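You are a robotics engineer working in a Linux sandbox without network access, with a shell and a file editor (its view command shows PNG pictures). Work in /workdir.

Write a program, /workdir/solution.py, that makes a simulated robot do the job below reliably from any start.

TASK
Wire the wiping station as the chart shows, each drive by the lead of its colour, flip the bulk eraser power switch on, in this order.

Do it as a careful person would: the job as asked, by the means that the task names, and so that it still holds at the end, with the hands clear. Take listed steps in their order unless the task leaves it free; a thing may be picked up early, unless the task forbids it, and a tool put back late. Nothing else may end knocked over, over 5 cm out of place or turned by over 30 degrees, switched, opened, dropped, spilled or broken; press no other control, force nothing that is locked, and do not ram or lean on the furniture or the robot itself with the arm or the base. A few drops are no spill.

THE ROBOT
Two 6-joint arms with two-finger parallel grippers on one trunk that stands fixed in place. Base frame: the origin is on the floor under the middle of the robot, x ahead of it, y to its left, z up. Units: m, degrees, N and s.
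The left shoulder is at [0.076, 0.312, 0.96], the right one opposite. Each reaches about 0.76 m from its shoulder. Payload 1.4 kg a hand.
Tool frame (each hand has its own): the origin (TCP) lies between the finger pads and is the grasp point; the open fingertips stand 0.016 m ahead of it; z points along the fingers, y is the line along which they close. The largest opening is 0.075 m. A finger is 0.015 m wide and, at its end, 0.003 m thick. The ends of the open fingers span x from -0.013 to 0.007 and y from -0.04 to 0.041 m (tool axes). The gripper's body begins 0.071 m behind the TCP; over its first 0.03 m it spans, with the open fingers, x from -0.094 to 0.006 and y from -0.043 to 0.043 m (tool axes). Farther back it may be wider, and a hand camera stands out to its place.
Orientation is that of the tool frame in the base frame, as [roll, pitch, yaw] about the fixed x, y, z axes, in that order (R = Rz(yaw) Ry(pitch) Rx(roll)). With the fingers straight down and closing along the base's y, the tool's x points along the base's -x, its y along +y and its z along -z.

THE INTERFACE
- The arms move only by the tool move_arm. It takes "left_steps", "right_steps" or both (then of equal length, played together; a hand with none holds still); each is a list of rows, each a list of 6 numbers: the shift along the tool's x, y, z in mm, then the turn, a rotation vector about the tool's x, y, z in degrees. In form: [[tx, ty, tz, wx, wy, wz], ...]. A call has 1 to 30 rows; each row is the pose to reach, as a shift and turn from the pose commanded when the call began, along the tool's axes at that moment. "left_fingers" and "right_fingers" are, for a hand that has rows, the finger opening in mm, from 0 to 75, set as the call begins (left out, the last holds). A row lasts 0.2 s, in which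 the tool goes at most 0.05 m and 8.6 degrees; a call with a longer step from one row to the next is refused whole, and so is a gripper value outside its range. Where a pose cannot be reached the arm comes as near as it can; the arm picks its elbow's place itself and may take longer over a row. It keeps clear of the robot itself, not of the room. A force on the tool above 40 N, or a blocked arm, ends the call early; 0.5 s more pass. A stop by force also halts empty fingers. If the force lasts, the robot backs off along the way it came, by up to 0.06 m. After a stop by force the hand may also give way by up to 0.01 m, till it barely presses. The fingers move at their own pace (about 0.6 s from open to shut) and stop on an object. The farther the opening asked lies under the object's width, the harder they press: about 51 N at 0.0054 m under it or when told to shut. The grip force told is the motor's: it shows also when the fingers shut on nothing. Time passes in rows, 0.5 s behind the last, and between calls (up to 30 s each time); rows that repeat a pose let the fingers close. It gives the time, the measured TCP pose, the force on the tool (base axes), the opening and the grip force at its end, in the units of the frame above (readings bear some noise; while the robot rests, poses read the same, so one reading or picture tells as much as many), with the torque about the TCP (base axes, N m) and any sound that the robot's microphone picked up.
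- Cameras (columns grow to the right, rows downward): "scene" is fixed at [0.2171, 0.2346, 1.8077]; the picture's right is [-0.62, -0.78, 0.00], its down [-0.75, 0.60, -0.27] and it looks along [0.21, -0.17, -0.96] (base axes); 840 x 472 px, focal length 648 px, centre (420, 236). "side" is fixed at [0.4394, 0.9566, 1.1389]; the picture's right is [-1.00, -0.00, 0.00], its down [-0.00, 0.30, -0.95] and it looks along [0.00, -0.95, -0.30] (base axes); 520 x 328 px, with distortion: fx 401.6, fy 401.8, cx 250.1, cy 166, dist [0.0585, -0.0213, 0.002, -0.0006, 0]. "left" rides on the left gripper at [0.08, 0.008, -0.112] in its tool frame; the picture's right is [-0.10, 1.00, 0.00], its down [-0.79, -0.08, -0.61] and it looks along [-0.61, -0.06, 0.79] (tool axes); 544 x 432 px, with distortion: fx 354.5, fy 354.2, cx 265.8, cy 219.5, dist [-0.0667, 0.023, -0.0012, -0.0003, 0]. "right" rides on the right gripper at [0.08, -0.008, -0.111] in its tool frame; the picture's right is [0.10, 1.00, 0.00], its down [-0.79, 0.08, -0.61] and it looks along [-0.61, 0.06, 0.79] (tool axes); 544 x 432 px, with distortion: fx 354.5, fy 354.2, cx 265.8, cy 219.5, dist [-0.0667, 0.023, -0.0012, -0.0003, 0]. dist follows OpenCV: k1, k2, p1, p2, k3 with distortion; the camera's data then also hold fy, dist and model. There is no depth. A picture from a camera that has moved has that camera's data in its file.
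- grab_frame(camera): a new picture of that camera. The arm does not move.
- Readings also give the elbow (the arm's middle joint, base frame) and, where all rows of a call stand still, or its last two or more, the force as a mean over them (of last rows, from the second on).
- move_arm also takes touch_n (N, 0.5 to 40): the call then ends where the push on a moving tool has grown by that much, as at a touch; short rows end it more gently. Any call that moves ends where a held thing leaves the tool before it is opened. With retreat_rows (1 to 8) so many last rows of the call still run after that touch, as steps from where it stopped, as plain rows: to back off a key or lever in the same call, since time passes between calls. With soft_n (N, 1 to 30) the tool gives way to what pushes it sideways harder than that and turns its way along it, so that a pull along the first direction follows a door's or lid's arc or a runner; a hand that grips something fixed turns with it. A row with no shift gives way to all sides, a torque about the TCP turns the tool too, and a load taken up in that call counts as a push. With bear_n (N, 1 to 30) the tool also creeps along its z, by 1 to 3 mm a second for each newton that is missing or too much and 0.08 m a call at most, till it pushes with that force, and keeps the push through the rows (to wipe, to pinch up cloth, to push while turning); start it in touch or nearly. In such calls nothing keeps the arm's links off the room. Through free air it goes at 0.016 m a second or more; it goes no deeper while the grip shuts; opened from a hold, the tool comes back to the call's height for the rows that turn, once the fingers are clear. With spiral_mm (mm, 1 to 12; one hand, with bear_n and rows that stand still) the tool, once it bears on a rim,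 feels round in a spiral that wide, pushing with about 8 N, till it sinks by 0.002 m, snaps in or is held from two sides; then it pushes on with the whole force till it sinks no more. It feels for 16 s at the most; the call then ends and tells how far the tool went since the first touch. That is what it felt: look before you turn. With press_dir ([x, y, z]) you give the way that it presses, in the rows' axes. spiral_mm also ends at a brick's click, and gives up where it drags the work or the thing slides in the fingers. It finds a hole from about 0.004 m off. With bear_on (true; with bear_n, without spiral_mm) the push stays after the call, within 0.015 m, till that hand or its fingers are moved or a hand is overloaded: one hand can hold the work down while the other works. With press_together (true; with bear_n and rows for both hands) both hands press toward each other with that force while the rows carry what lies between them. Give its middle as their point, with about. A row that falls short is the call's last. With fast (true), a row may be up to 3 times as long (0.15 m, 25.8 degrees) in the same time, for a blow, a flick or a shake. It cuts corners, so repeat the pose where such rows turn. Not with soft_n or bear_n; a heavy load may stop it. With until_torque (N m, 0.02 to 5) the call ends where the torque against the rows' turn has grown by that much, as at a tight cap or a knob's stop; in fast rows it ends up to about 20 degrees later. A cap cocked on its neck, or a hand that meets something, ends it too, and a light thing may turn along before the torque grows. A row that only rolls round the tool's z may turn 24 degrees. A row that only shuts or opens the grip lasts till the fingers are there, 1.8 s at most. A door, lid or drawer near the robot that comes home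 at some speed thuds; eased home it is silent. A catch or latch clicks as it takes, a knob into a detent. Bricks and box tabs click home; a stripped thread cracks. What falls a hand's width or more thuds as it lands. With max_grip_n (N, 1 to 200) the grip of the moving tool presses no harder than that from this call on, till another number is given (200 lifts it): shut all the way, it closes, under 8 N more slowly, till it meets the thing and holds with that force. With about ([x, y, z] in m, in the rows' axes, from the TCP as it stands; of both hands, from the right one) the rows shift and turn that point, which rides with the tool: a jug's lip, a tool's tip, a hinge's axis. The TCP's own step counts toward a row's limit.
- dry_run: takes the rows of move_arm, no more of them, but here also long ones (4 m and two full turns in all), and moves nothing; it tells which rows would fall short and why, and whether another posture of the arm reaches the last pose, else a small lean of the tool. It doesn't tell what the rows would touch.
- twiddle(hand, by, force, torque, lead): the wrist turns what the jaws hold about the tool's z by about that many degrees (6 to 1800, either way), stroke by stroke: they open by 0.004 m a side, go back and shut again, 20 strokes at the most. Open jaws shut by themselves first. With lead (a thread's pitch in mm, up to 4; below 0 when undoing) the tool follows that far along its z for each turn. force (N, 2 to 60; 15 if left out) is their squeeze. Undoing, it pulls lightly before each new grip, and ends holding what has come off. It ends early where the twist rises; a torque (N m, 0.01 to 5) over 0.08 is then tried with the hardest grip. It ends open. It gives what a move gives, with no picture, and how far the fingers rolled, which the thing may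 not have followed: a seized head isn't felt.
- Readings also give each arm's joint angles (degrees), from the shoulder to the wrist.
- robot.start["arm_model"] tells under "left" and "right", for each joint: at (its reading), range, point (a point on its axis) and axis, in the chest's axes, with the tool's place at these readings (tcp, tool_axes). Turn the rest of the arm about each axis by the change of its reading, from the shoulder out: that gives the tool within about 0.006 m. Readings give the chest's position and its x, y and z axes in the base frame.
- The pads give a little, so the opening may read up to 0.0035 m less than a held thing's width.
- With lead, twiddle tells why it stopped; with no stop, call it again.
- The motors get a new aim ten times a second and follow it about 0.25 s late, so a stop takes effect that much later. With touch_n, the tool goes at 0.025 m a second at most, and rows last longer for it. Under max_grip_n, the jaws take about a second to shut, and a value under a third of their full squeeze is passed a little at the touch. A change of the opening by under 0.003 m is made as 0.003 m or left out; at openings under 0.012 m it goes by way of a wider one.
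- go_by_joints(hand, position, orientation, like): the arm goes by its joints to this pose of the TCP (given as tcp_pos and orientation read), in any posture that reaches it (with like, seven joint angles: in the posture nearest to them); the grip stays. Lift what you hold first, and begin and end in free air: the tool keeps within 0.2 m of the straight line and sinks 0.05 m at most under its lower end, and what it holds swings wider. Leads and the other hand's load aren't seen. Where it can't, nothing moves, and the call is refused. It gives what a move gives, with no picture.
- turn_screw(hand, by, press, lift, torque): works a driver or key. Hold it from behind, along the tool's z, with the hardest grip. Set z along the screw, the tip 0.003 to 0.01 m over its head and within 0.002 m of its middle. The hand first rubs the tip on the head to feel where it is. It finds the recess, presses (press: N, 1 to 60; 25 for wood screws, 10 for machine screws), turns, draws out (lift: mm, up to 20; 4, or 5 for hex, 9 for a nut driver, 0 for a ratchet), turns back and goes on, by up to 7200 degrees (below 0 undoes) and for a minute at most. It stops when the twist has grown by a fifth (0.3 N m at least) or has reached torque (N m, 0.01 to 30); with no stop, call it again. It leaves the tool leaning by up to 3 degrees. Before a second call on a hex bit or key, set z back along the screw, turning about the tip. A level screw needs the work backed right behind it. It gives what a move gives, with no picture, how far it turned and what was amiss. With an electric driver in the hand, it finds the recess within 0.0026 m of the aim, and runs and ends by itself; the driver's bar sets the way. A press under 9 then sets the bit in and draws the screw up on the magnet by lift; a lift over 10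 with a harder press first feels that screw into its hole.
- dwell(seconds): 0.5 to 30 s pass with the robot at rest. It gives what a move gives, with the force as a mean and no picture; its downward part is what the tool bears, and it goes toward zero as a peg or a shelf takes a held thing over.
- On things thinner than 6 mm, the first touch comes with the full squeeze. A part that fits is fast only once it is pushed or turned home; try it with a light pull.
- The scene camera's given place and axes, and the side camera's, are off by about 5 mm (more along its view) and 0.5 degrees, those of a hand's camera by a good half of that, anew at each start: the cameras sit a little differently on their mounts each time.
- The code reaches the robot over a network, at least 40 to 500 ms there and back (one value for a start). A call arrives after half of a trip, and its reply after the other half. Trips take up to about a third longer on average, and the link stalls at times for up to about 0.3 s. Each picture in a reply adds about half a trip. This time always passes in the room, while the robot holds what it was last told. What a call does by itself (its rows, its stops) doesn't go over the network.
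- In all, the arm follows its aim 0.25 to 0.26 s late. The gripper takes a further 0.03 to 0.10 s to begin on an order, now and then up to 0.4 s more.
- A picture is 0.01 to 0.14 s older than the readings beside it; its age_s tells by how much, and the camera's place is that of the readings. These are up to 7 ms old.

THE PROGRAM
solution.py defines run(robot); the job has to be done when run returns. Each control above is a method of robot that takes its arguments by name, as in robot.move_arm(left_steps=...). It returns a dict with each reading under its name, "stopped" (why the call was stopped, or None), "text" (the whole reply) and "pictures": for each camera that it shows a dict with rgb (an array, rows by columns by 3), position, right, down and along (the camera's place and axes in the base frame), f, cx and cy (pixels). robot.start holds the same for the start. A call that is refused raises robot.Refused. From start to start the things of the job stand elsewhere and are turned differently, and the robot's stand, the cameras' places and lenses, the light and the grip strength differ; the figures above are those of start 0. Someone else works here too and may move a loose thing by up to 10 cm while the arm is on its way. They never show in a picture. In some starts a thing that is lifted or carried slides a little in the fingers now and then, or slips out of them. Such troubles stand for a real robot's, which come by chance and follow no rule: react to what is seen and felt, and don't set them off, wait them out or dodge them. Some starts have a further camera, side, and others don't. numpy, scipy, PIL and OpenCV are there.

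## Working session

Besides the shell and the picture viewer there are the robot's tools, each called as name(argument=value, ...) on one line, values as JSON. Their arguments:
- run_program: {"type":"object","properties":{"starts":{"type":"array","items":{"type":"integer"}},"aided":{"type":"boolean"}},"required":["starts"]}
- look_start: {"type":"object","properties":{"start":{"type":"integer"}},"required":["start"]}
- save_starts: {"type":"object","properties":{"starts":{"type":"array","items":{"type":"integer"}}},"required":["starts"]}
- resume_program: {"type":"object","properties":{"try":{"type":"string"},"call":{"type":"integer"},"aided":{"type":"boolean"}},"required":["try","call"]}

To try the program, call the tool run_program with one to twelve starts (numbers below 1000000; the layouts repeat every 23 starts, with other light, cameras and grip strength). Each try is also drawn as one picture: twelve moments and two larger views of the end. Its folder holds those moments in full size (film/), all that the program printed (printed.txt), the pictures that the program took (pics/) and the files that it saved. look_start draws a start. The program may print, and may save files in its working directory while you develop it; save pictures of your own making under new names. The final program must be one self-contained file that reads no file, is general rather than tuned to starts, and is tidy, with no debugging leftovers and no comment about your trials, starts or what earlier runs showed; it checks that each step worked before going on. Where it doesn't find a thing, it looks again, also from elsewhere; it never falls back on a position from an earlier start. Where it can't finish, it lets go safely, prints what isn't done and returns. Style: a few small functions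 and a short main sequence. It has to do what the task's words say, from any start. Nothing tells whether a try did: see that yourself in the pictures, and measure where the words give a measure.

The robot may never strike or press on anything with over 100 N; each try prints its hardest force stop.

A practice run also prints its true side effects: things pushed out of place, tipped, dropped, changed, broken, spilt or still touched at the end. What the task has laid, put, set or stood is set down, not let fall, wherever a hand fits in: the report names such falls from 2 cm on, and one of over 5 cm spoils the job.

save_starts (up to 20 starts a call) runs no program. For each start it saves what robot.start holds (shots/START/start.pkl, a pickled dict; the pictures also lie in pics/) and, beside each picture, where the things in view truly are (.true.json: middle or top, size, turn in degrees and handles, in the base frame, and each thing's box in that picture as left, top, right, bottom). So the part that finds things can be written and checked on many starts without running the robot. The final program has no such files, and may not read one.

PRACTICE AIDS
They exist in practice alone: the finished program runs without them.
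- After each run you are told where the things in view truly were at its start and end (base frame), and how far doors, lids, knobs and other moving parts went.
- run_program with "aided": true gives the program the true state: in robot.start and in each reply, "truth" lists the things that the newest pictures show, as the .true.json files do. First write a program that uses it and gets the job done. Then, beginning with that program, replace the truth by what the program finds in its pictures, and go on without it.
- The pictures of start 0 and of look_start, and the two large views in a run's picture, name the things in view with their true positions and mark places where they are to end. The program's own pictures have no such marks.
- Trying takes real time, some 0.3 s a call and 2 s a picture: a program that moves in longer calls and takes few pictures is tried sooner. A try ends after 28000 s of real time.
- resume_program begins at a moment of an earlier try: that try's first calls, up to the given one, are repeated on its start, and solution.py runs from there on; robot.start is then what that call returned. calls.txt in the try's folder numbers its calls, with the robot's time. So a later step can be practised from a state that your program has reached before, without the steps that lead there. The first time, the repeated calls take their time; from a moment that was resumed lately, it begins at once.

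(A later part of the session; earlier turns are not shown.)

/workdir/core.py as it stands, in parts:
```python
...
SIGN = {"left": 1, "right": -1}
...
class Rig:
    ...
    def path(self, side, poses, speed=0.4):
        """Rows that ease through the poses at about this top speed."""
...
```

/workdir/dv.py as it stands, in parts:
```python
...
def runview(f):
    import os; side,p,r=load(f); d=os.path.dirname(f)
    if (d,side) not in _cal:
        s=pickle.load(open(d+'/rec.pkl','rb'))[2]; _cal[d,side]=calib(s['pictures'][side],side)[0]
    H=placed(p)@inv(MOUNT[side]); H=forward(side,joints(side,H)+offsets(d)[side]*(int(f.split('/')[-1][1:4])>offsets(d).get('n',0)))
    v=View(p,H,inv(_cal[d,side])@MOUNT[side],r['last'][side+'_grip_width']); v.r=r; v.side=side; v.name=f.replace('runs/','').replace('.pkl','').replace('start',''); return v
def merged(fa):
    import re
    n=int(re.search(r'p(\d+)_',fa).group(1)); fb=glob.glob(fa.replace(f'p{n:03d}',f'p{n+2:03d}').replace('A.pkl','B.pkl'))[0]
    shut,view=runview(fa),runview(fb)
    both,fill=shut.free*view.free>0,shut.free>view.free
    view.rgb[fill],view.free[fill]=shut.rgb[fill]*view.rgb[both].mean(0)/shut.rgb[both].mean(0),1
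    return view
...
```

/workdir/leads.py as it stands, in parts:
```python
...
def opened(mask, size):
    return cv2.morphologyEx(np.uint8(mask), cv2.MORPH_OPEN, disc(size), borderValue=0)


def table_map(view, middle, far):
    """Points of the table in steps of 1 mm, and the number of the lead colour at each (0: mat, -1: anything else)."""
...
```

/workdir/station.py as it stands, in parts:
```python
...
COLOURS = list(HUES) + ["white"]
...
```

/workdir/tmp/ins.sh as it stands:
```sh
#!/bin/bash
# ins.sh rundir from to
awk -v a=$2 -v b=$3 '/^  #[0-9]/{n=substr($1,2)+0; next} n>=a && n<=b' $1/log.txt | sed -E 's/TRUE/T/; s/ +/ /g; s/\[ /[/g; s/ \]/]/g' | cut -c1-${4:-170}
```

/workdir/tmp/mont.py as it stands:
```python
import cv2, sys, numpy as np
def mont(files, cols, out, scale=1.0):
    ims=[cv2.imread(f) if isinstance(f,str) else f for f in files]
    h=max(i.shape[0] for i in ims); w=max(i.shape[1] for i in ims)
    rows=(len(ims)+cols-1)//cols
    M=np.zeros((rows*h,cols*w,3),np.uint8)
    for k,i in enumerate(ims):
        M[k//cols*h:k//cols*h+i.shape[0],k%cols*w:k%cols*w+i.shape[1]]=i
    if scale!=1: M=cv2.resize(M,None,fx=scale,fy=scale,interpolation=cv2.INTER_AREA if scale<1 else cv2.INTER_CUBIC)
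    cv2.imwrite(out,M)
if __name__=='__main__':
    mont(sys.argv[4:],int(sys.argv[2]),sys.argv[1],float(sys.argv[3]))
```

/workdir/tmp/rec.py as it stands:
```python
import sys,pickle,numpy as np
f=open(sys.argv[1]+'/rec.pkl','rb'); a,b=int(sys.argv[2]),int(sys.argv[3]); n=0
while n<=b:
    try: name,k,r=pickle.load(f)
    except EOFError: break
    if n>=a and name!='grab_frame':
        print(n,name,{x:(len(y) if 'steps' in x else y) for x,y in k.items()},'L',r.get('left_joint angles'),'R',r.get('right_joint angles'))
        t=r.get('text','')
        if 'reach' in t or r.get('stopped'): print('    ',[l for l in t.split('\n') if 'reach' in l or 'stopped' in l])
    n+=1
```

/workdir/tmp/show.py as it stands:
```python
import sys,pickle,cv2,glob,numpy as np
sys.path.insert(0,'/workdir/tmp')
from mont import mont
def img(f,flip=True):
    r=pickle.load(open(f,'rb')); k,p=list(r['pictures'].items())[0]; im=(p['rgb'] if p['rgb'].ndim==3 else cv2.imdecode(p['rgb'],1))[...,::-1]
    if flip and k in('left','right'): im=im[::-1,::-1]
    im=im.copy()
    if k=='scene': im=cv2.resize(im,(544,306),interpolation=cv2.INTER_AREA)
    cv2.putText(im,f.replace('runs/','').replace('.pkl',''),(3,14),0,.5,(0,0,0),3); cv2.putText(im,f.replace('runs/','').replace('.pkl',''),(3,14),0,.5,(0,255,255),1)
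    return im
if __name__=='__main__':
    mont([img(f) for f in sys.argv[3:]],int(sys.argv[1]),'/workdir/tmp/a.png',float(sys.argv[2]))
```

```bash
cd /workdir; bash tmp/ins.sh runs/029_start54 108 183 200; python3 tmp/rec.py runs/029_start54 120 182 | cut -c1-260; ls runs/029_start54/p1[1-8]*
```

```text
 pinched 0.002
 hang [0.3486 0.0357 0.8525] 13 12 [0.85 0.94] 118_rspot 
 hang [0.4052 0.0424 0.8598] 42 4 [0.87 0.83] 120_rspot 
 cross [0.3653 -0.0025 0.883] 6 [-3. 14. -0.] 13.3
 hang [0.4005 0.0384 0.8625] 52 5 [0.85 0.82] 122_rspot 
 hang [0.3925 0.043 0.8555] 36 2 [0.99 0.93] 124_rspot 
 cross [0.3956 0.0315 0.8654] 32 [4. 0. 0.] 4.0
COMB right
EVENT 126 comb stopped in row 1 (right hand): the held thing left the tool; the commanded pose is now the measured one None
 hang [0.3678 0.0771 0.8067] 141 0 [0.98 1.19] 137_rspot 
 hang [0.3758 0.0571 0.8256] 135 3 [0.76 0.8] 139_rspot 
 cross [0.3749 0.0552 0.8247] -25 [3. 2. 0.] 4.4
 hang [0.376 0.0568 0.8261] 135 2 [0.76 0.76] 141_rspot 
 hang [0.3676 0.0754 0.8097] 144 1 [0.98 1.1] 143_rspot 
 cross [0.3744 0.0546 0.8268] -26 [3. 3. 0.] 2.6
 present [0. 0. 40.] [0.0206 -0.0246 0.0482]
 hang [0.3933 0.0531 0.8713] 10 2 [0.88 1.01] 147_rspot 
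 hang [0.4079 0.0393 0.8802] 15 4 [0.87 0.9] 149_rspot 
 cross [0.3966 0.0285 0.8874] 5 [3. 1. 0.] 2.6
CAUGHT 0.0 [-6. 0. 13.2] 153_rclose_on [-12.6 18.4 -13.3] 
 hang [0.3933 0.0441 0.8759] 11 2 [1.03 1.15] 159_rspot 
 hang [0.3973 0.029 0.8883] 8 3 [0.95 0.84] 161_rspot 
 cross [0.3974 0.0284 0.8865] 12 [3. 2. 0.] 4.3
 hang [0.3969 0.0283 0.8893] 9 3 [0.98 0.9] 163_rspot 
 hang [0.3925 0.0457 0.8746] 9 2 [1.03 1.17] 165_rspot 
 cross [0.3973 0.0278 0.8872] 10 [2. 2. 0.] 4.5
REFUSED go_by_joints catch it found no way there; nothing moved
CAUGHT 0.0 [16. 0. 10.5] 168_rclose_on [-34.4 37.7 -43.4] 
REFUSED go_by_joints catch it found no way there; nothing moved
 hang [0.3931 0.0473 0.8741] 8 2 [1.04 1.19] 173_rspot 
 hang [0.3982 0.0279 0.8892] 10 3 [0.97 0.9] 175_rspot 
 cross [0.3981 0.0271 0.8877] 11 [2. 2. 0.] 4.3
 hang [0.4045 0.0358 0.8843] 14 4 [0.96 0.9] 177_rspot 
 hang [0.3928 0.0465 0.8735] 8 2 [1.01 1.16] 179_rspot 
 cross [0.3975 0.0275 0.8874] 10 [3. 2. 0.] 4.6
REFUSED go_by_joints catch it found no way there; nothing moved
CAUGHT 0.0 [16. 0. 13.2] 182_rclose_on [-34.3 38. -43.6] 
CAPPED
121 move_arm {'fast': True, 'right_fingers': 75, 'right_steps': 1} L [31.5, -13.9, 0.0, 100.6, 36.4, 77.0, -3.7] R [45.5, -7.8, 0.0, 121.6, 18.9, 88.0, -3.8]
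123 move_arm {'fast': True, 'right_fingers': 75, 'right_steps': 6} L [31.5, -13.9, 0.0, 100.6, 36.4, 77.0, -3.8] R [23.8, 26.0, 0.0, 74.9, 64.6, 46.9, -77.3]
125 move_arm {'fast': True, 'right_fingers': 75, 'right_steps': 10} L [31.5, -13.9, 0.0, 100.7, 36.3, 77.0, -3.8] R [40.3, 14.2, 0.0, 130.8, -40.3, 68.4, -8.2]
126 move_arm {'fast': True, 'right_fingers': 6, 'right_steps': 1} L [31.4, -13.9, 0.0, 100.7, 36.4, 77.0, -3.8] R [40.3, 14.1, 0.0, 130.6, -40.7, 68.9, -8.0]
     ['stopped in row 1 (right hand): the held thing left the tool; the commanded pose is now the measured one']
127 go_by_joints {'hand': 'right', 'position': [0.3976, 0.0574, 0.952], 'orientation': [-168.1, 76.6, -105.7]} L [31.4, -13.9, 0.0, 100.7, 36.4, 77.0, -3.8] R [40.3, 14.1, 0.0, 130.6, -40.7, 68.9, -8.0]
129 move_arm {'fast': True, 'right_steps': 4} L [31.4, -13.4, 0.0, 100.9, 37.9, 77.0, -3.8] R [40.9, 24.2, 0.0, 131.7, -57.9, 68.5, -8.2]
130 move_arm {'fast': True, 'right_steps': 7} L [31.4, -12.7, 0.0, 101.5, 39.2, 77.1, -3.8] R [41.3, 27.6, 0.0, 131.9, -61.3, 68.1, -8.4]
132 move_arm {'fast': True, 'right_steps': 3} L [31.4, -12.7, 0.0, 101.5, 39.1, 77.1, -3.8] R [41.2, 26.7, 0.0, 131.8, -59.7, 68.2, -8.5]
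133 move_arm {'fast': True, 'right_fingers': 75, 'right_steps': 1} L [31.4, -13.0, 0.0, 101.5, 37.6, 77.2, -3.8] R [41.0, 26.2, 0.0, 132.2, -57.1, 68.8, -8.1]
134 move_arm {'fast': True, 'right_steps': 3} L [31.4, -13.0, 0.0, 101.5, 37.6, 77.2, -3.8] R [36.5, 13.9, 0.0, 146.8, -56.5, 65.5, -8.3]
135 move_arm {'fast': True, 'right_fingers': 75, 'right_steps': 6} L [31.4, -13.0, 0.0, 101.4, 37.6, 77.2, -3.8] R [23.7, 25.9, 0.0, 77.4, 61.8, 47.0, -77.1]
136 dwell {'seconds': 3} L [31.4, -13.0, 0.0, 101.4, 37.6, 77.1, -3.8] R [23.7, 26.0, 0.0, 77.2, 64.7, 46.4, -79.6]
138 move_arm {'fast': True, 'right_fingers': 75, 'right_steps': 6} L [31.5, -13.1, 0.0, 101.3, 37.5, 77.1, -3.8] R [45.3, -7.3, 0.0, 121.3, 19.2, 86.6, -5.1]
140 move_arm {'fast': True, 'right_fingers': 75, 'right_steps': 1} L [31.5, -13.1, 0.0, 101.3, 37.5, 77.1, -3.8] R [45.4, -8.1, 0.0, 121.5, 19.2, 87.9, -3.9]
142 move_arm {'fast': True, 'right_fingers': 75, 'right_steps': 6} L [31.5, -13.1, 0.0, 101.2, 37.5, 77.1, -3.8] R [23.7, 26.4, 0.0, 74.4, 64.9, 46.9, -77.5]
144 move_arm {'fast': True, 'left_steps': 10, 'right_steps': 10} L [50.2, 4.0, 0.0, 71.1, 54.8, 125.2, 28.3] R [23.6, 26.6, 0.0, 74.5, 66.8, 46.2, -80.0]
145 move_arm {'fast': True, 'right_fingers': 75, 'right_steps': 1} L [50.2, 4.0, 0.0, 71.0, 55.4, 125.9, 29.0] R [24.8, 21.1, 0.0, 80.9, 66.4, 46.2, -78.7]
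146 dwell {'seconds': 3} L [50.3, 4.0, 0.0, 70.9, 55.4, 125.9, 29.0] R [24.9, 20.7, 0.0, 80.9, 66.3, 46.2, -78.4]
148 move_arm {'fast': True, 'right_fingers': 75, 'right_steps': 6} L [50.3, 4.1, 0.0, 70.8, 55.4, 126.0, 29.0] R [49.9, -12.6, 0.0, 120.8, 25.1, 89.0, -2.8]
150 move_arm {'fast': True, 'right_fingers': 50, 'right_steps': 21} L [50.3, 4.1, 0.0, 70.7, 55.4, 126.0, 29.0] R [57.8, -0.8, 0.0, 111.1, 30.2, 109.8, 24.3]
     ['right hand out of reach, approached as far as the arm can: row 5 (row 5: the arm would meet the other arm; short by 0.017 m and 9.0 degrees)']
151 go_by_joints {'hand': 'right', 'position': [0.2992, 0.0058, 0.9873], 'orientation': [178.1, 43.4, -154.5]} L [50.3, 4.1, 0.0, 70.7, 55.4, 126.0, 29.0] R [57.7, -0.9, 0.0, 111.2, 30.2, 110.1, 24.7]
152 move_arm {'fast': True, 'right_fingers': 0, 'right_steps': 1} L [50.3, 4.1, 0.0, 70.7, 55.4, 126.0, 29.0] R [57.7, -0.9, 0.0, 111.2, 30.2, 110.1, 24.7]
154 move_arm {'fast': True, 'right_fingers': 60, 'right_steps': 1} L [50.3, 4.1, 0.0, 70.6, 55.5, 126.0, 29.0] R [57.7, -0.9, 0.0, 111.2, 30.2, 110.1, 24.7]
155 move_arm {'fast': True, 'right_steps': 5} L [50.3, 4.1, 0.0, 70.6, 55.5, 126.0, 29.0] R [57.8, -0.9, 0.0, 111.2, 29.4, 110.4, 24.7]
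     ['right hand out of reach, approached as far as the arm can: row 1 (row 1: the arm would meet the other arm; short by 0.011 m and 3.0 degrees)']
156 go_by_joints {'hand': 'right', 'position': [0.3015, 0.0074, 0.9889], 'orientation': [177.7, 44.3, -155.5]} L [50.3, 4.2, 0.0, 70.6, 55.5, 126.0, 29.0] R [57.8, -0.9, 0.0, 111.2, 29.2, 110.6, 24.7]
157 move_arm {'fast': True, 'right_fingers': 75, 'right_steps': 8} L [50.4, 4.2, 0.0, 70.6, 55.5, 126.0, 29.0] R [23.8, 26.2, 0.0, 77.2, 61.9, 47.1, -76.8]
158 dwell {'seconds': 3} L [50.4, 4.2, 0.0, 70.5, 55.5, 126.0, 29.0] R [23.8, 26.2, 0.0, 77.0, 64.5, 46.2, -79.3]
160 move_arm {'fast': True, 'right_fingers': 75, 'right_steps': 6} L [50.4, 4.2, 0.0, 70.4, 55.5, 126.0, 29.1] R [45.3, -7.4, 0.0, 121.7, 19.3, 85.9, -6.1]
162 move_arm {'fast': True, 'right_fingers': 75, 'right_steps': 1} L [50.4, 4.3, 0.0, 70.4, 55.5, 126.1, 29.1] R [45.4, -7.8, 0.0, 121.6, 19.1, 87.8, -4.1]
164 move_arm {'fast': True, 'right_fingers': 75, 'right_steps': 6} L [50.4, 4.3, 0.0, 70.3, 55.5, 126.1, 29.1] R [23.9, 26.2, 0.0, 74.7, 64.4, 47.1, -77.0]
166 move_arm {'fast': True, 'right_fingers': 50, 'right_steps': 30} L [50.4, 4.3, 0.0, 70.3, 55.6, 126.1, 29.1] R [41.4, 19.1, 0.0, 87.8, 51.9, 80.3, -26.3]
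     ['right hand out of reach, approached as far as the arm can: row 8 (row 8: the arm would meet the other arm; short by 0.008 m and 6.0 degrees)']
167 move_arm {'fast': True, 'right_fingers': 0, 'right_steps': 1} L [50.4, 4.3, 0.0, 70.3, 55.6, 126.1, 29.1] R [41.4, 19.1, 0.0, 87.9, 51.7, 80.8, -25.5]
169 move_arm {'fast': True, 'right_fingers': 60, 'right_steps': 1} L [50.4, 4.3, 0.0, 70.2, 55.6, 126.1, 29.1] R [41.4, 19.1, 0.0, 87.9, 51.6, 80.8, -25.4]
170 move_arm {'fast': True, 'right_steps': 13} L [50.4, 4.3, 0.0, 70.2, 55.6, 126.1, 29.1] R [41.4, 19.0, 0.0, 87.9, 51.6, 80.8, -25.4]
     ['right hand out of reach, approached as far as the arm can: row 1 (row 1: the arm would meet the other arm; short by 0.008 m and 4.0 degrees)']
171 move_arm {'fast': True, 'right_fingers': 75, 'right_steps': 5} L [50.4, 4.3, 0.0, 70.2, 55.6, 126.1, 29.1] R [23.7, 24.9, 0.0, 77.3, 61.4, 47.1, -76.4]
172 dwell {'seconds': 3} L [50.4, 4.3, 0.0, 70.2, 55.6, 126.1, 29.1] R [23.7, 24.9, 0.0, 77.0, 64.5, 46.3, -79.1]
174 move_arm {'fast': True, 'right_fingers': 75, 'right_steps': 6} L [50.4, 4.4, 0.0, 70.2, 55.6, 126.1, 29.1] R [45.7, -8.8, 0.0, 122.0, 19.0, 86.7, -5.9]
176 move_arm {'fast': True, 'right_fingers': 75, 'right_steps': 1} L [50.5, 4.4, 0.0, 70.1, 55.6, 126.1, 29.1] R [45.8, -9.2, 0.0, 122.1, 18.3, 88.7, -3.9]
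178 move_arm {'fast': True, 'right_fingers': 75, 'right_steps': 6} L [50.5, 4.4, 0.0, 70.1, 55.6, 126.2, 29.1] R [23.8, 24.3, 0.0, 76.1, 62.9, 47.0, -76.4]
180 move_arm {'fast': True, 'right_fingers': 50, 'right_steps': 30} L [50.5, 4.4, 0.0, 70.1, 55.7, 126.2, 29.2] R [41.7, 18.1, 0.0, 87.4, 52.3, 80.8, -26.0]
     ['right hand out of reach, approached as far as the arm can: row 8 (row 8: the arm would meet the other arm; short by 0.004 m and 3.0 degrees)']
181 move_arm {'fast': True, 'right_fingers': 0, 'right_steps': 1} L [50.5, 4.4, 0.0, 70.1, 55.7, 126.2, 29.2] R [41.7, 17.9, 0.0, 88.0, 51.4, 81.6, -24.7]
runs/029_start54/p112_shand_over.pkl
runs/029_start54/p114_shand_over.pkl
runs/029_start54/p118_rspot.pkl
runs/029_start54/p120_rspot.pkl
runs/029_start54/p122_rspot.pkl
runs/029_start54/p124_rspot.pkl
runs/029_start54/p128_rcomb.pkl
runs/029_start54/p131_rtug.pkl
runs/029_start54/p137_rspot.pkl
runs/029_start54/p139_rspot.pkl
runs/029_start54/p141_rspot.pkl
runs/029_start54/p143_rspot.pkl
runs/029_start54/p147_rspot.pkl
runs/029_start54/p149_rspot.pkl
runs/029_start54/p153_rclose_on.pkl
runs/029_start54/p159_rspot.pkl
runs/029_start54/p161_rspot.pkl
runs/029_start54/p163_rspot.pkl
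runs/029_start54/p165_rspot.pkl
runs/029_start54/p168_rclose_on.pkl
runs/029_start54/p173_rspot.pkl
runs/029_start54/p175_rspot.pkl
runs/029_start54/p177_rspot.pkl
runs/029_start54/p179_rspot.pkl
runs/029_start54/p182_rclose_on.pkl
```

```bash
cd /workdir; for n in 48 52 51 22 15 3; do echo "== $n"; awk '/^  #[0-9]/{n=substr($1,2)+0; next} /^plan/{if(p)print p, r; p=n" "$4$5$6" way "substr($7,1,5); r="NONE"} /pinched/{r=$2} END{print p,r}' runs/029_start$n/log.txt | tr '\n' ';' | cut -c1-1000; echo; done
```

```text
== 48
28 [0.64750.33210.7572] way 0.050 0.0013;54 [0.65520.34660.7572] way 0.066 NONE;63 [0.6590.34090.7572] way 0.064 NONE;72 [0.65710.33380.7572] way 0.054 NONE;81 [0.65410.32580.7572] way 0.050 0.0;99 [0.67150.33830.7562] way 0.078 0.0013;115 [0.65230.32540.7572] way 0.056 0.0009;140 [0.65710.34070.7572] way 0.080 0.0015;157 [0.64730.33940.7572] way 0.078 0.0017;173 [0.65330.33440.7572] way 0.080 0.0074;196 [0.65320.33180.7562] way 0.078 0.0008;212 [0.6550.3380.7562] way 0.080 0.0015;228 [0.65780.34230.7562] way 0.082 0.0009;244 [0.65980.34020.7562] way 0.080 0.0;260 [0.66760.34380.7562] way 0.080 0.0027;276 [0.66270.34160.7572] way 0.064 NONE;285 [0.66270.34170.7572] way 0.064 NONE;

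== 52
28 [0.61760.34910.7572] way 0.092 0.0026;44 [0.60440.34730.7572] way 0.082 0.0006;60 [0.59770.35310.7572] way 0.078 0.0006;76 [0.59770.35910.7572] way 0.080 0.0013;92 [0.60270.36010.7572] way 0.078 0.0006;108 [0.60350.36620.7572] way 0.080 0.0026;124 [0.60340.36930.7572] way 0.080 0.0013;140 [0.60440.37030.7572] way 0.078 0.0013;156 [0.60730.37440.7572] way 0.080 0.0;172 [0.61130.36430.7572] way 0.078 0.0013;188 [0.60410.35450.7577] way 0.060 0.0029;204 [0.60510.36360.7577] way 0.070 0.0019;220 [0.6070.37060.7577] way 0.078 0.0019;236 [0.6040.37260.7577] way 0.078 0.0006;

== 51
28 [0.59920.38350.7574] way 0.094 0.0011;44 [0.59210.37050.7574] way 0.082 0.0;60 [0.59730.36850.7574] way 0.078 0.0009;76 [0.58930.37150.7574] way 0.082 0.0;92 [0.57830.37050.7574] way 0.080 0.0011;108 [0.58420.37350.7574] way 0.080 0.0013;124 [0.58110.37150.7574] way 0.076 0.0;140 [0.57020.37150.7574] way 0.076 0.0018;156 [0.57190.37660.7574] way 0.078 0.0013;172 [0.57260.38170.7574] way 0.080 0.0011;188 [0.57660.38120.7564] way 0.078 0.0011;204 [0.57940.38730.7564] way 0.080 0.0;220 [0.57880.39050.7564] way 0.082 0.0;236 [0.58130.39580.7564] way 0.082 0.0011;252 [0.58220.39790.7564] way 0.078 0.0;268 [0.59230.39730.7574] way 0.078 0.0011;284 [0.59030.40240.7574] way 0.078 0.0026;

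== 22
28 [0.65590.36210.7551] way 0.104 0.0027;44 [0.63960.3460.7562] way 0.078 0.0015;60 [0.63080.35170.7562] way 0.080 0.0015;76 [0.62930.35740.7562] way 0.080 0.0;92 [0.43760.4620.7562] way None 0.0;108 [0.50650.45830.7562] way None 0.0;124 [0.54050.42270.7562] way None 0.0023;140 [0.53350.42070.7562] way None 0.0019;156 [0.53510.41960.7562] way None 0.0023;175 [0.54110.42360.7562] way None 0.0023;191 [0.54370.42440.7567] way None 0.0027;213 [0.53780.42650.7567] way None 0.0019;229 [0.53090.42050.7567] way None 0.0019;245 [0.50870.44830.7567] way None NONE;255 [0.50660.44630.7567] way None NONE;

== 15
28 [0.601-0.2459 way 0.755 0.0;44 [0.6019-0.244 way 0.755 0.0012;60 [0.5993-0.2468 way 0.755 0.0029;76 [0.5925-0.2487 way 0.755 0.0014;92 [0.5924-0.2437 way 0.755 0.0012;108 [0.5934-0.2448 way 0.755 0.0014;124 [0.5994-0.2458 way 0.755 0.0012;140 [0.5923-0.2458 way 0.755 0.0019;156 [0.5883-0.2488 way 0.755 0.0012;172 [0.5894-0.2488 way 0.755 0.0014;188 [0.5903-0.2463 way 0.754 0.0014;204 [0.5978-0.2501 way 0.754 0.0012;220 [0.5938-0.2471 way 0.754 0.0017;236 [0.5946-0.2462 way 0.754 0.0014;252 [0.5913-0.2443 way 0.754 0.0012;268 [0.5946-0.2547 way 0.755 0.0014;284 [0.5966-0.2547 way 0.755 0.0012;

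== 3
28 [0.6248-0.2388 way 0.756 0.0014;44 [0.6132-0.2374 way 0.756 0.0014;60 [0.6121-0.2395 way 0.756 0.0011;76 [0.6139-0.2426 way 0.756 0.0016;92 [0.6129-0.2437 way 0.756 0.0024;108 [0.6078-0.2468 way 0.756 0.0015;124 [0.6056-0.251 way 0.756 0.0011;140 [0.6006-0.252 way 0.756 0.0016;156 [0.6034-0.2542 way 0.756 0.0012;172 [0.6063-0.2574 way 0.756 0.0029;188 [0.6019-0.2612 way 0.754 0.001;204 [0.5987-0.2614 way 0.754 0.0006;220 [0.5997-0.2654 way 0.754 0.0016;236 [0.6026-0.2626 way 0.754 0.0;252 [0.6026-0.2677 way 0.754 0.0027;268 [0.6079-0.27 way 0.756 NONE;
```

```bash
cd /workdir; ls runs/029_start22/p0[789]* runs/029_start48/p0[56]*; python3 tmp/show.py 3 0.9 runs/029_start48/p{055,057}_*.pkl runs/029_start22/p{077,079,084,093}_*.pkl;  awk '/^  #[0-9]/{n=substr($1,2)+0} n>=76 && n<=92' runs/029_start22/log.txt | cut -c1-140; awk '/^  #[0-9]/{n=substr($1,2)+0} n>=54 && n<=62' runs/029_start48/log.txt | cut -c1-140
```

```text
runs/029_start22/p075_lpinch_testA.pkl
runs/029_start22/p077_lpinch_testB.pkl
runs/029_start22/p079_lpinch.pkl
runs/029_start22/p084_lhooked.pkl
runs/029_start22/p091_lpinch_testA.pkl
runs/029_start22/p093_lpinch_testB.pkl
runs/029_start22/p095_lpinch.pkl
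runs/029_start48/p053_lpinch_testA.pkl
runs/029_start48/p055_lpinch_testB.pkl
runs/029_start48/p057_lpinch.pkl
runs/029_start48/p062_lpinch_testA.pkl
runs/029_start48/p064_lpinch_testB.pkl
runs/029_start48/p066_lpinch.pkl
  #76 move t=104.3 (447s) l:[0.497, 0.3843, 0.9212] w=0.0749 F=[7.5, 1.0, -0.4] hooked  
VAR 0
plan left red [0.6293 0.3574 0.7562] 0.08000000000000004 0.04 [ 3.7 53.4 30. ]
  #78 move t=108.9 (462s) l:[0.6323, 0.3412, 0.7872] w=0.0749 F=[12.2, -2.1, -3.1] hooked  
  #80 move t=110.6 (470s) l:[0.6389, 0.3459, 0.7766] w=0.0361 F=[5.7, -1.0, 0.3] hooked  
  #81 move t=112.7 (477s) l:[0.6471, 0.3467, 0.7585] w=0.0361 F=[1.3, -2.4, 11.6] hooked  
  touch 0.7375 off [0.0031 0.0086 0.0014] 36.0
PRE 31.4 roll -0.9 lag 0.0422
  #82 move t=113.7 (480s) l:[0.6471, 0.3467, 0.7585] w=0.0361 F=[1.6, -3.0, 12.0] hooked  
  #83 move t=114.9 (487s) l:[0.6445, 0.35, 0.7575] w=0.0 F=[-3.7, -2.9, 12.6] hooked  
POST 0.0 31.8 roll 0.3 lag 0.0453 tip 0.7367
  #85 move t=116.8 (504s) l:[0.6428, 0.3486, 0.7925] w=0.0 F=[-2.5, -0.6, -2.6] hooked  
  pinched 0.0
  #86 move t=117.7 (513s) l:[0.6435, 0.3472, 0.7714] w=0.0 F=[4.5, 0.1, 1.6] hooked  
  #87 move t=118.8 (521s) l:[0.6451, 0.3468, 0.7635] w=0.0361 F=[-6.4, -0.1, -0.2] hooked  
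  #88 move t=120.1 (531s) l:[0.6463, 0.4378, 0.8939] w=0.0361 F=[-4.1, 0.1, 2.4] hooked  
  #89 move t=122.2 (548s) l:[0.4623, 0.3859, 0.9247] w=0.0361 F=[7.4, -0.2, 2.1] hooked  
  #90 move t=125.0 (571s) l:[0.4979, 0.3845, 0.9205] w=0.0 F=[6.0, 0.4, -0.5] hooked  
  #92 move t=126.6 (585s) l:[0.4985, 0.3846, 0.9207] w=0.0749 F=[7.1, 0.8, 0.3] hooked  
VAR 1
plan left red [0.4376 0.462  0.7562] None 0.005 [ 18.2 -13.2  30. ]
  #54 move t=71.3 (318s) l:[0.5088, 0.3762, 0.9226] w=0.0749 F=[5.1, 0.0, 0.1] hooked  
VAR 4
plan left red [0.6552 0.3466 0.7572] 0.06600000000000003 0.04 [ 4.5 32.  30. ]
  #56 move t=75.3 (336s) l:[0.6596, 0.3299, 0.7957] w=0.0749 F=[5.8, -0.5, -1.5] hooked  
  #58 move t=77.2 (347s) l:[0.6422, 0.3676, 0.8186] w=0.0749 F=[-1.2, -0.5, -2.0] hooked stopped in row 2 (left hand): the force on the tool
EVENT 58 hooked stopped in row 2 (left hand): the force on the tool passed its limit at 40 N (the readings are from after the stop); the com
  #59 go_b t=78.1 (349s) l:[0.6448, 0.3682, 0.8131] w=0.0749 F=[7.1, 1.7, 0.8] hooked  
  #60 move t=79.7 (353s) l:[0.4707, 0.3765, 0.9265] w=0.0749 F=[9.2, 1.3, 1.3] hooked  
  #61 move t=82.6 (362s) l:[0.5079, 0.3767, 0.9238] w=0.0 F=[6.2, 0.1, 0.8] hooked  
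```

View /workdir/tmp/a.png

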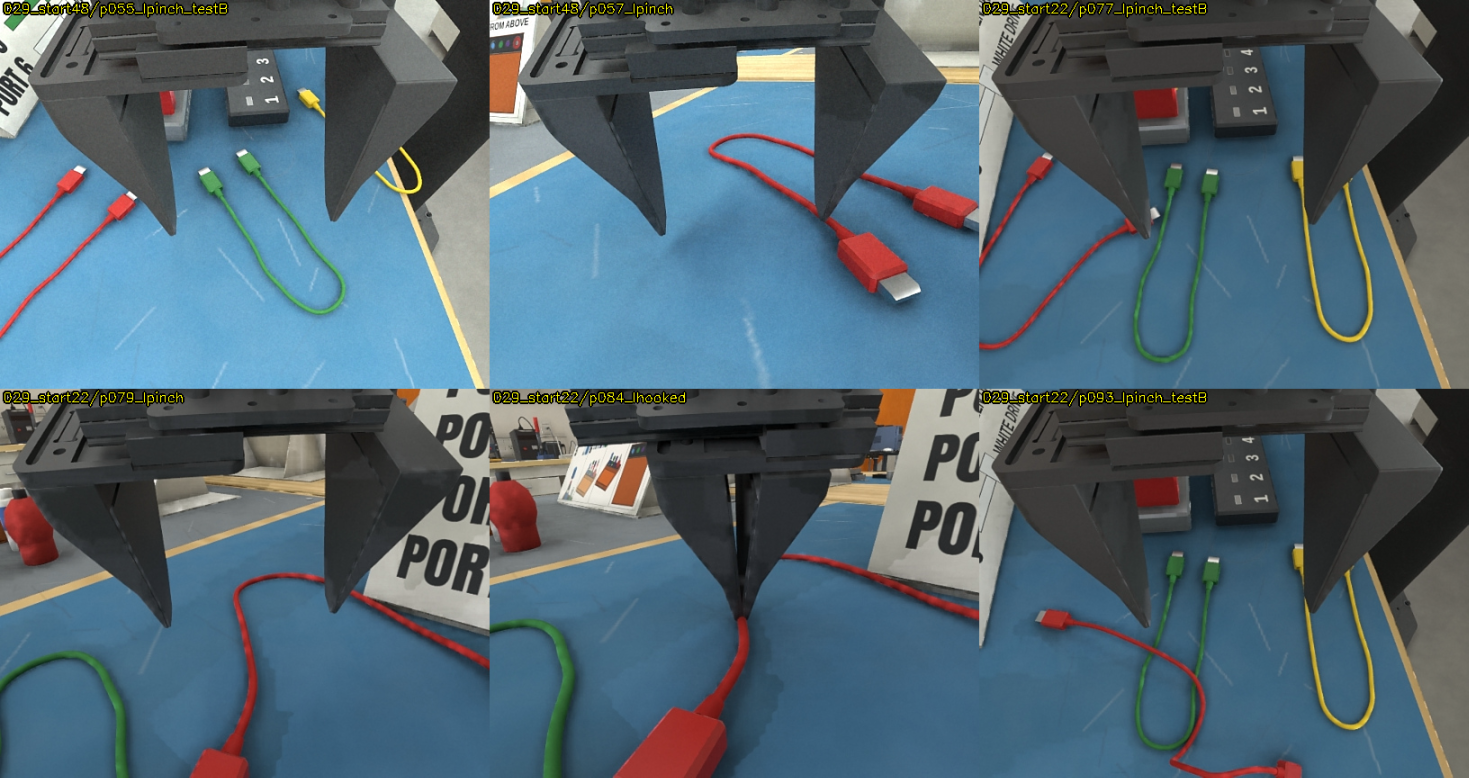

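```bash
cd /workdir; sed -n 1,93p dv.py | grep -n "def " ; cat > tmp/l7.py <<'E'
import sys,re; sys.path.insert(0,'/workdir')
from dv import *
from job import *
import leads as N
for d,a,b in (('runs/029_start48','p053_lpinch_testA','p057_lpinch'),('runs/029_start48','p062_lpinch_testA','p066_lpinch'),('runs/029_start48','p027_lpinch_testA','p031_lpinch'),('runs/029_start52','p027_lpinch_testA','p031_lpinch'),('runs/029_start3','p027_rpinch_testA','p031_rpinch'),('runs/029_start22','p027_lpinch_testA','p031_lpinch')):
    v=merged(f'{d}/{a}.pkl'); w=runview(f'{d}/{b}.pkl'); col='red' if v.side=='left' else 'blue'; k=COLOURS.index(col)+1; s=SIGN[v.side]
    out=[]
    for view in (v,w):
        P,L=table_map(view,[.62,.04+.3*s,.743],.2); m=opened(L==k,11); n,lab=cv2.connectedComponents(m)
        out.append([P[lab==i].mean(0)[:2].round(3).tolist() for i in range(1,n)])
    print(d,b,out)
E
python3 tmp/l7.py; grep -h CALIB runs/028_start48/log.txt runs/029_start48/log.txt runs/028_start52/log.txt | cut -c1-300
```

```text
7:def startview(n,side):
9:def load(f):
14:    def __init__(s,v,k=2,gamma=1): s.v=v; s.k=k; s.im=cv2.resize(((np.clip(v.rgb,0,255)[::-1,::-1,::-1]/255)**gamma*255).astype('u1'),None,fx=k,fy=k,interpolation=cv2.INTER_CUBIC)
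15:    def uv(s,u): return (np.array(s.v.rgb.shape[1::-1])-.5-np.asarray(u))*s.k-.5
16:    def dots(s,U,c=(255,0,255),r=1):
19:    def line(s,U,c=(255,0,255),closed=False): cv2.polylines(s.im,[np.int32(s.uv(U)*16)],closed,c,1,cv2.LINE_AA,4); return s
20:    def crop(s,u,w,h):
22:    def text(s,t,y=14):
24:def drawfit(d,parts,pose,c=(255,0,255)):
28:def bundle(views,poses,partsf,P,Psig,spread,reaches=(8,6,4,3,3,2,2),groups=None,verbose=False):
55:def calib(pic,side,w=.075):
59:def offsets(d):
64:def runview(f):
70:def merged(fa):
77:def recs(d):
82:def posed(r,k): return frame(r[k+'_tcp_pos'],Rotation.from_euler('xyz',r[k+'_orientation'],degrees=True).as_matrix())
83:def commands(d):
runs/029_start48 p057_lpinch [[[0.614, 0.292], [0.675, 0.255]], [[0.668, 0.293], [0.758, 0.29], [0.769, 0.427]]]
runs/029_start48 p066_lpinch [[[0.623, 0.284], [0.675, 0.256]], [[0.784, 0.277], [0.787, 0.416], [0.797, 0.435]]]
runs/029_start48 p031_lpinch [[[0.627, 0.279], [0.672, 0.258]], [[0.648, 0.287], [0.697, 0.265], [0.757, 0.431]]]
runs/029_start52 p031_lpinch [[[0.63, 0.254], [0.68, 0.26]], []]
runs/029_start3 p031_rpinch [[[0.585, -0.161], [0.628, -0.138]], []]
runs/029_start22 p031_lpinch [[[0.64, 0.259], [0.685, 0.24]], [[0.726, 0.403]]]
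CALIBRATED {'left': array([ 1.7615,  0.0042,  0.6695,  3.6598,  0.7783, -0.7733]), 'right': array([1.3409, 0.144 , 0.1714, 0.0959, 0.9668, 1.5735])} [0.5759 0.0698 0.8448] [ 0.      0.     -3.3359] 2.0332482606475977 6 ['yellow', 'blue', 'red', 'orange', 'green', 'white']
CALIBRATED {'left': array([ 1.7274, -0.055 ,  0.6594,  3.6749,  0.7573, -0.8943]), 'right': array([1.2567, 0.1077, 0.1209, 0.1708, 1.0775, 1.6722])} [0.576  0.0697 0.8454] [ 0.      0.     -3.4634] 2.0416231831416 6 ['yellow', 'blue', 'red', 'orange', 'green', 'white']
CALIBRATED {'left': array([1.356 , 0.2354, 0.3066, 0.9331, 0.1204, 0.6358]), 'right': array([ 0.7072,  0.0348,  0.0223, -0.975 ,  0.2246,  0.0008])} [0.5808 0.0639 0.8451] [0.     0.     8.3843] 1.0520063187964002 6 ['yellow', 'blue', 'red', 'orange', 'green', 'white']
```

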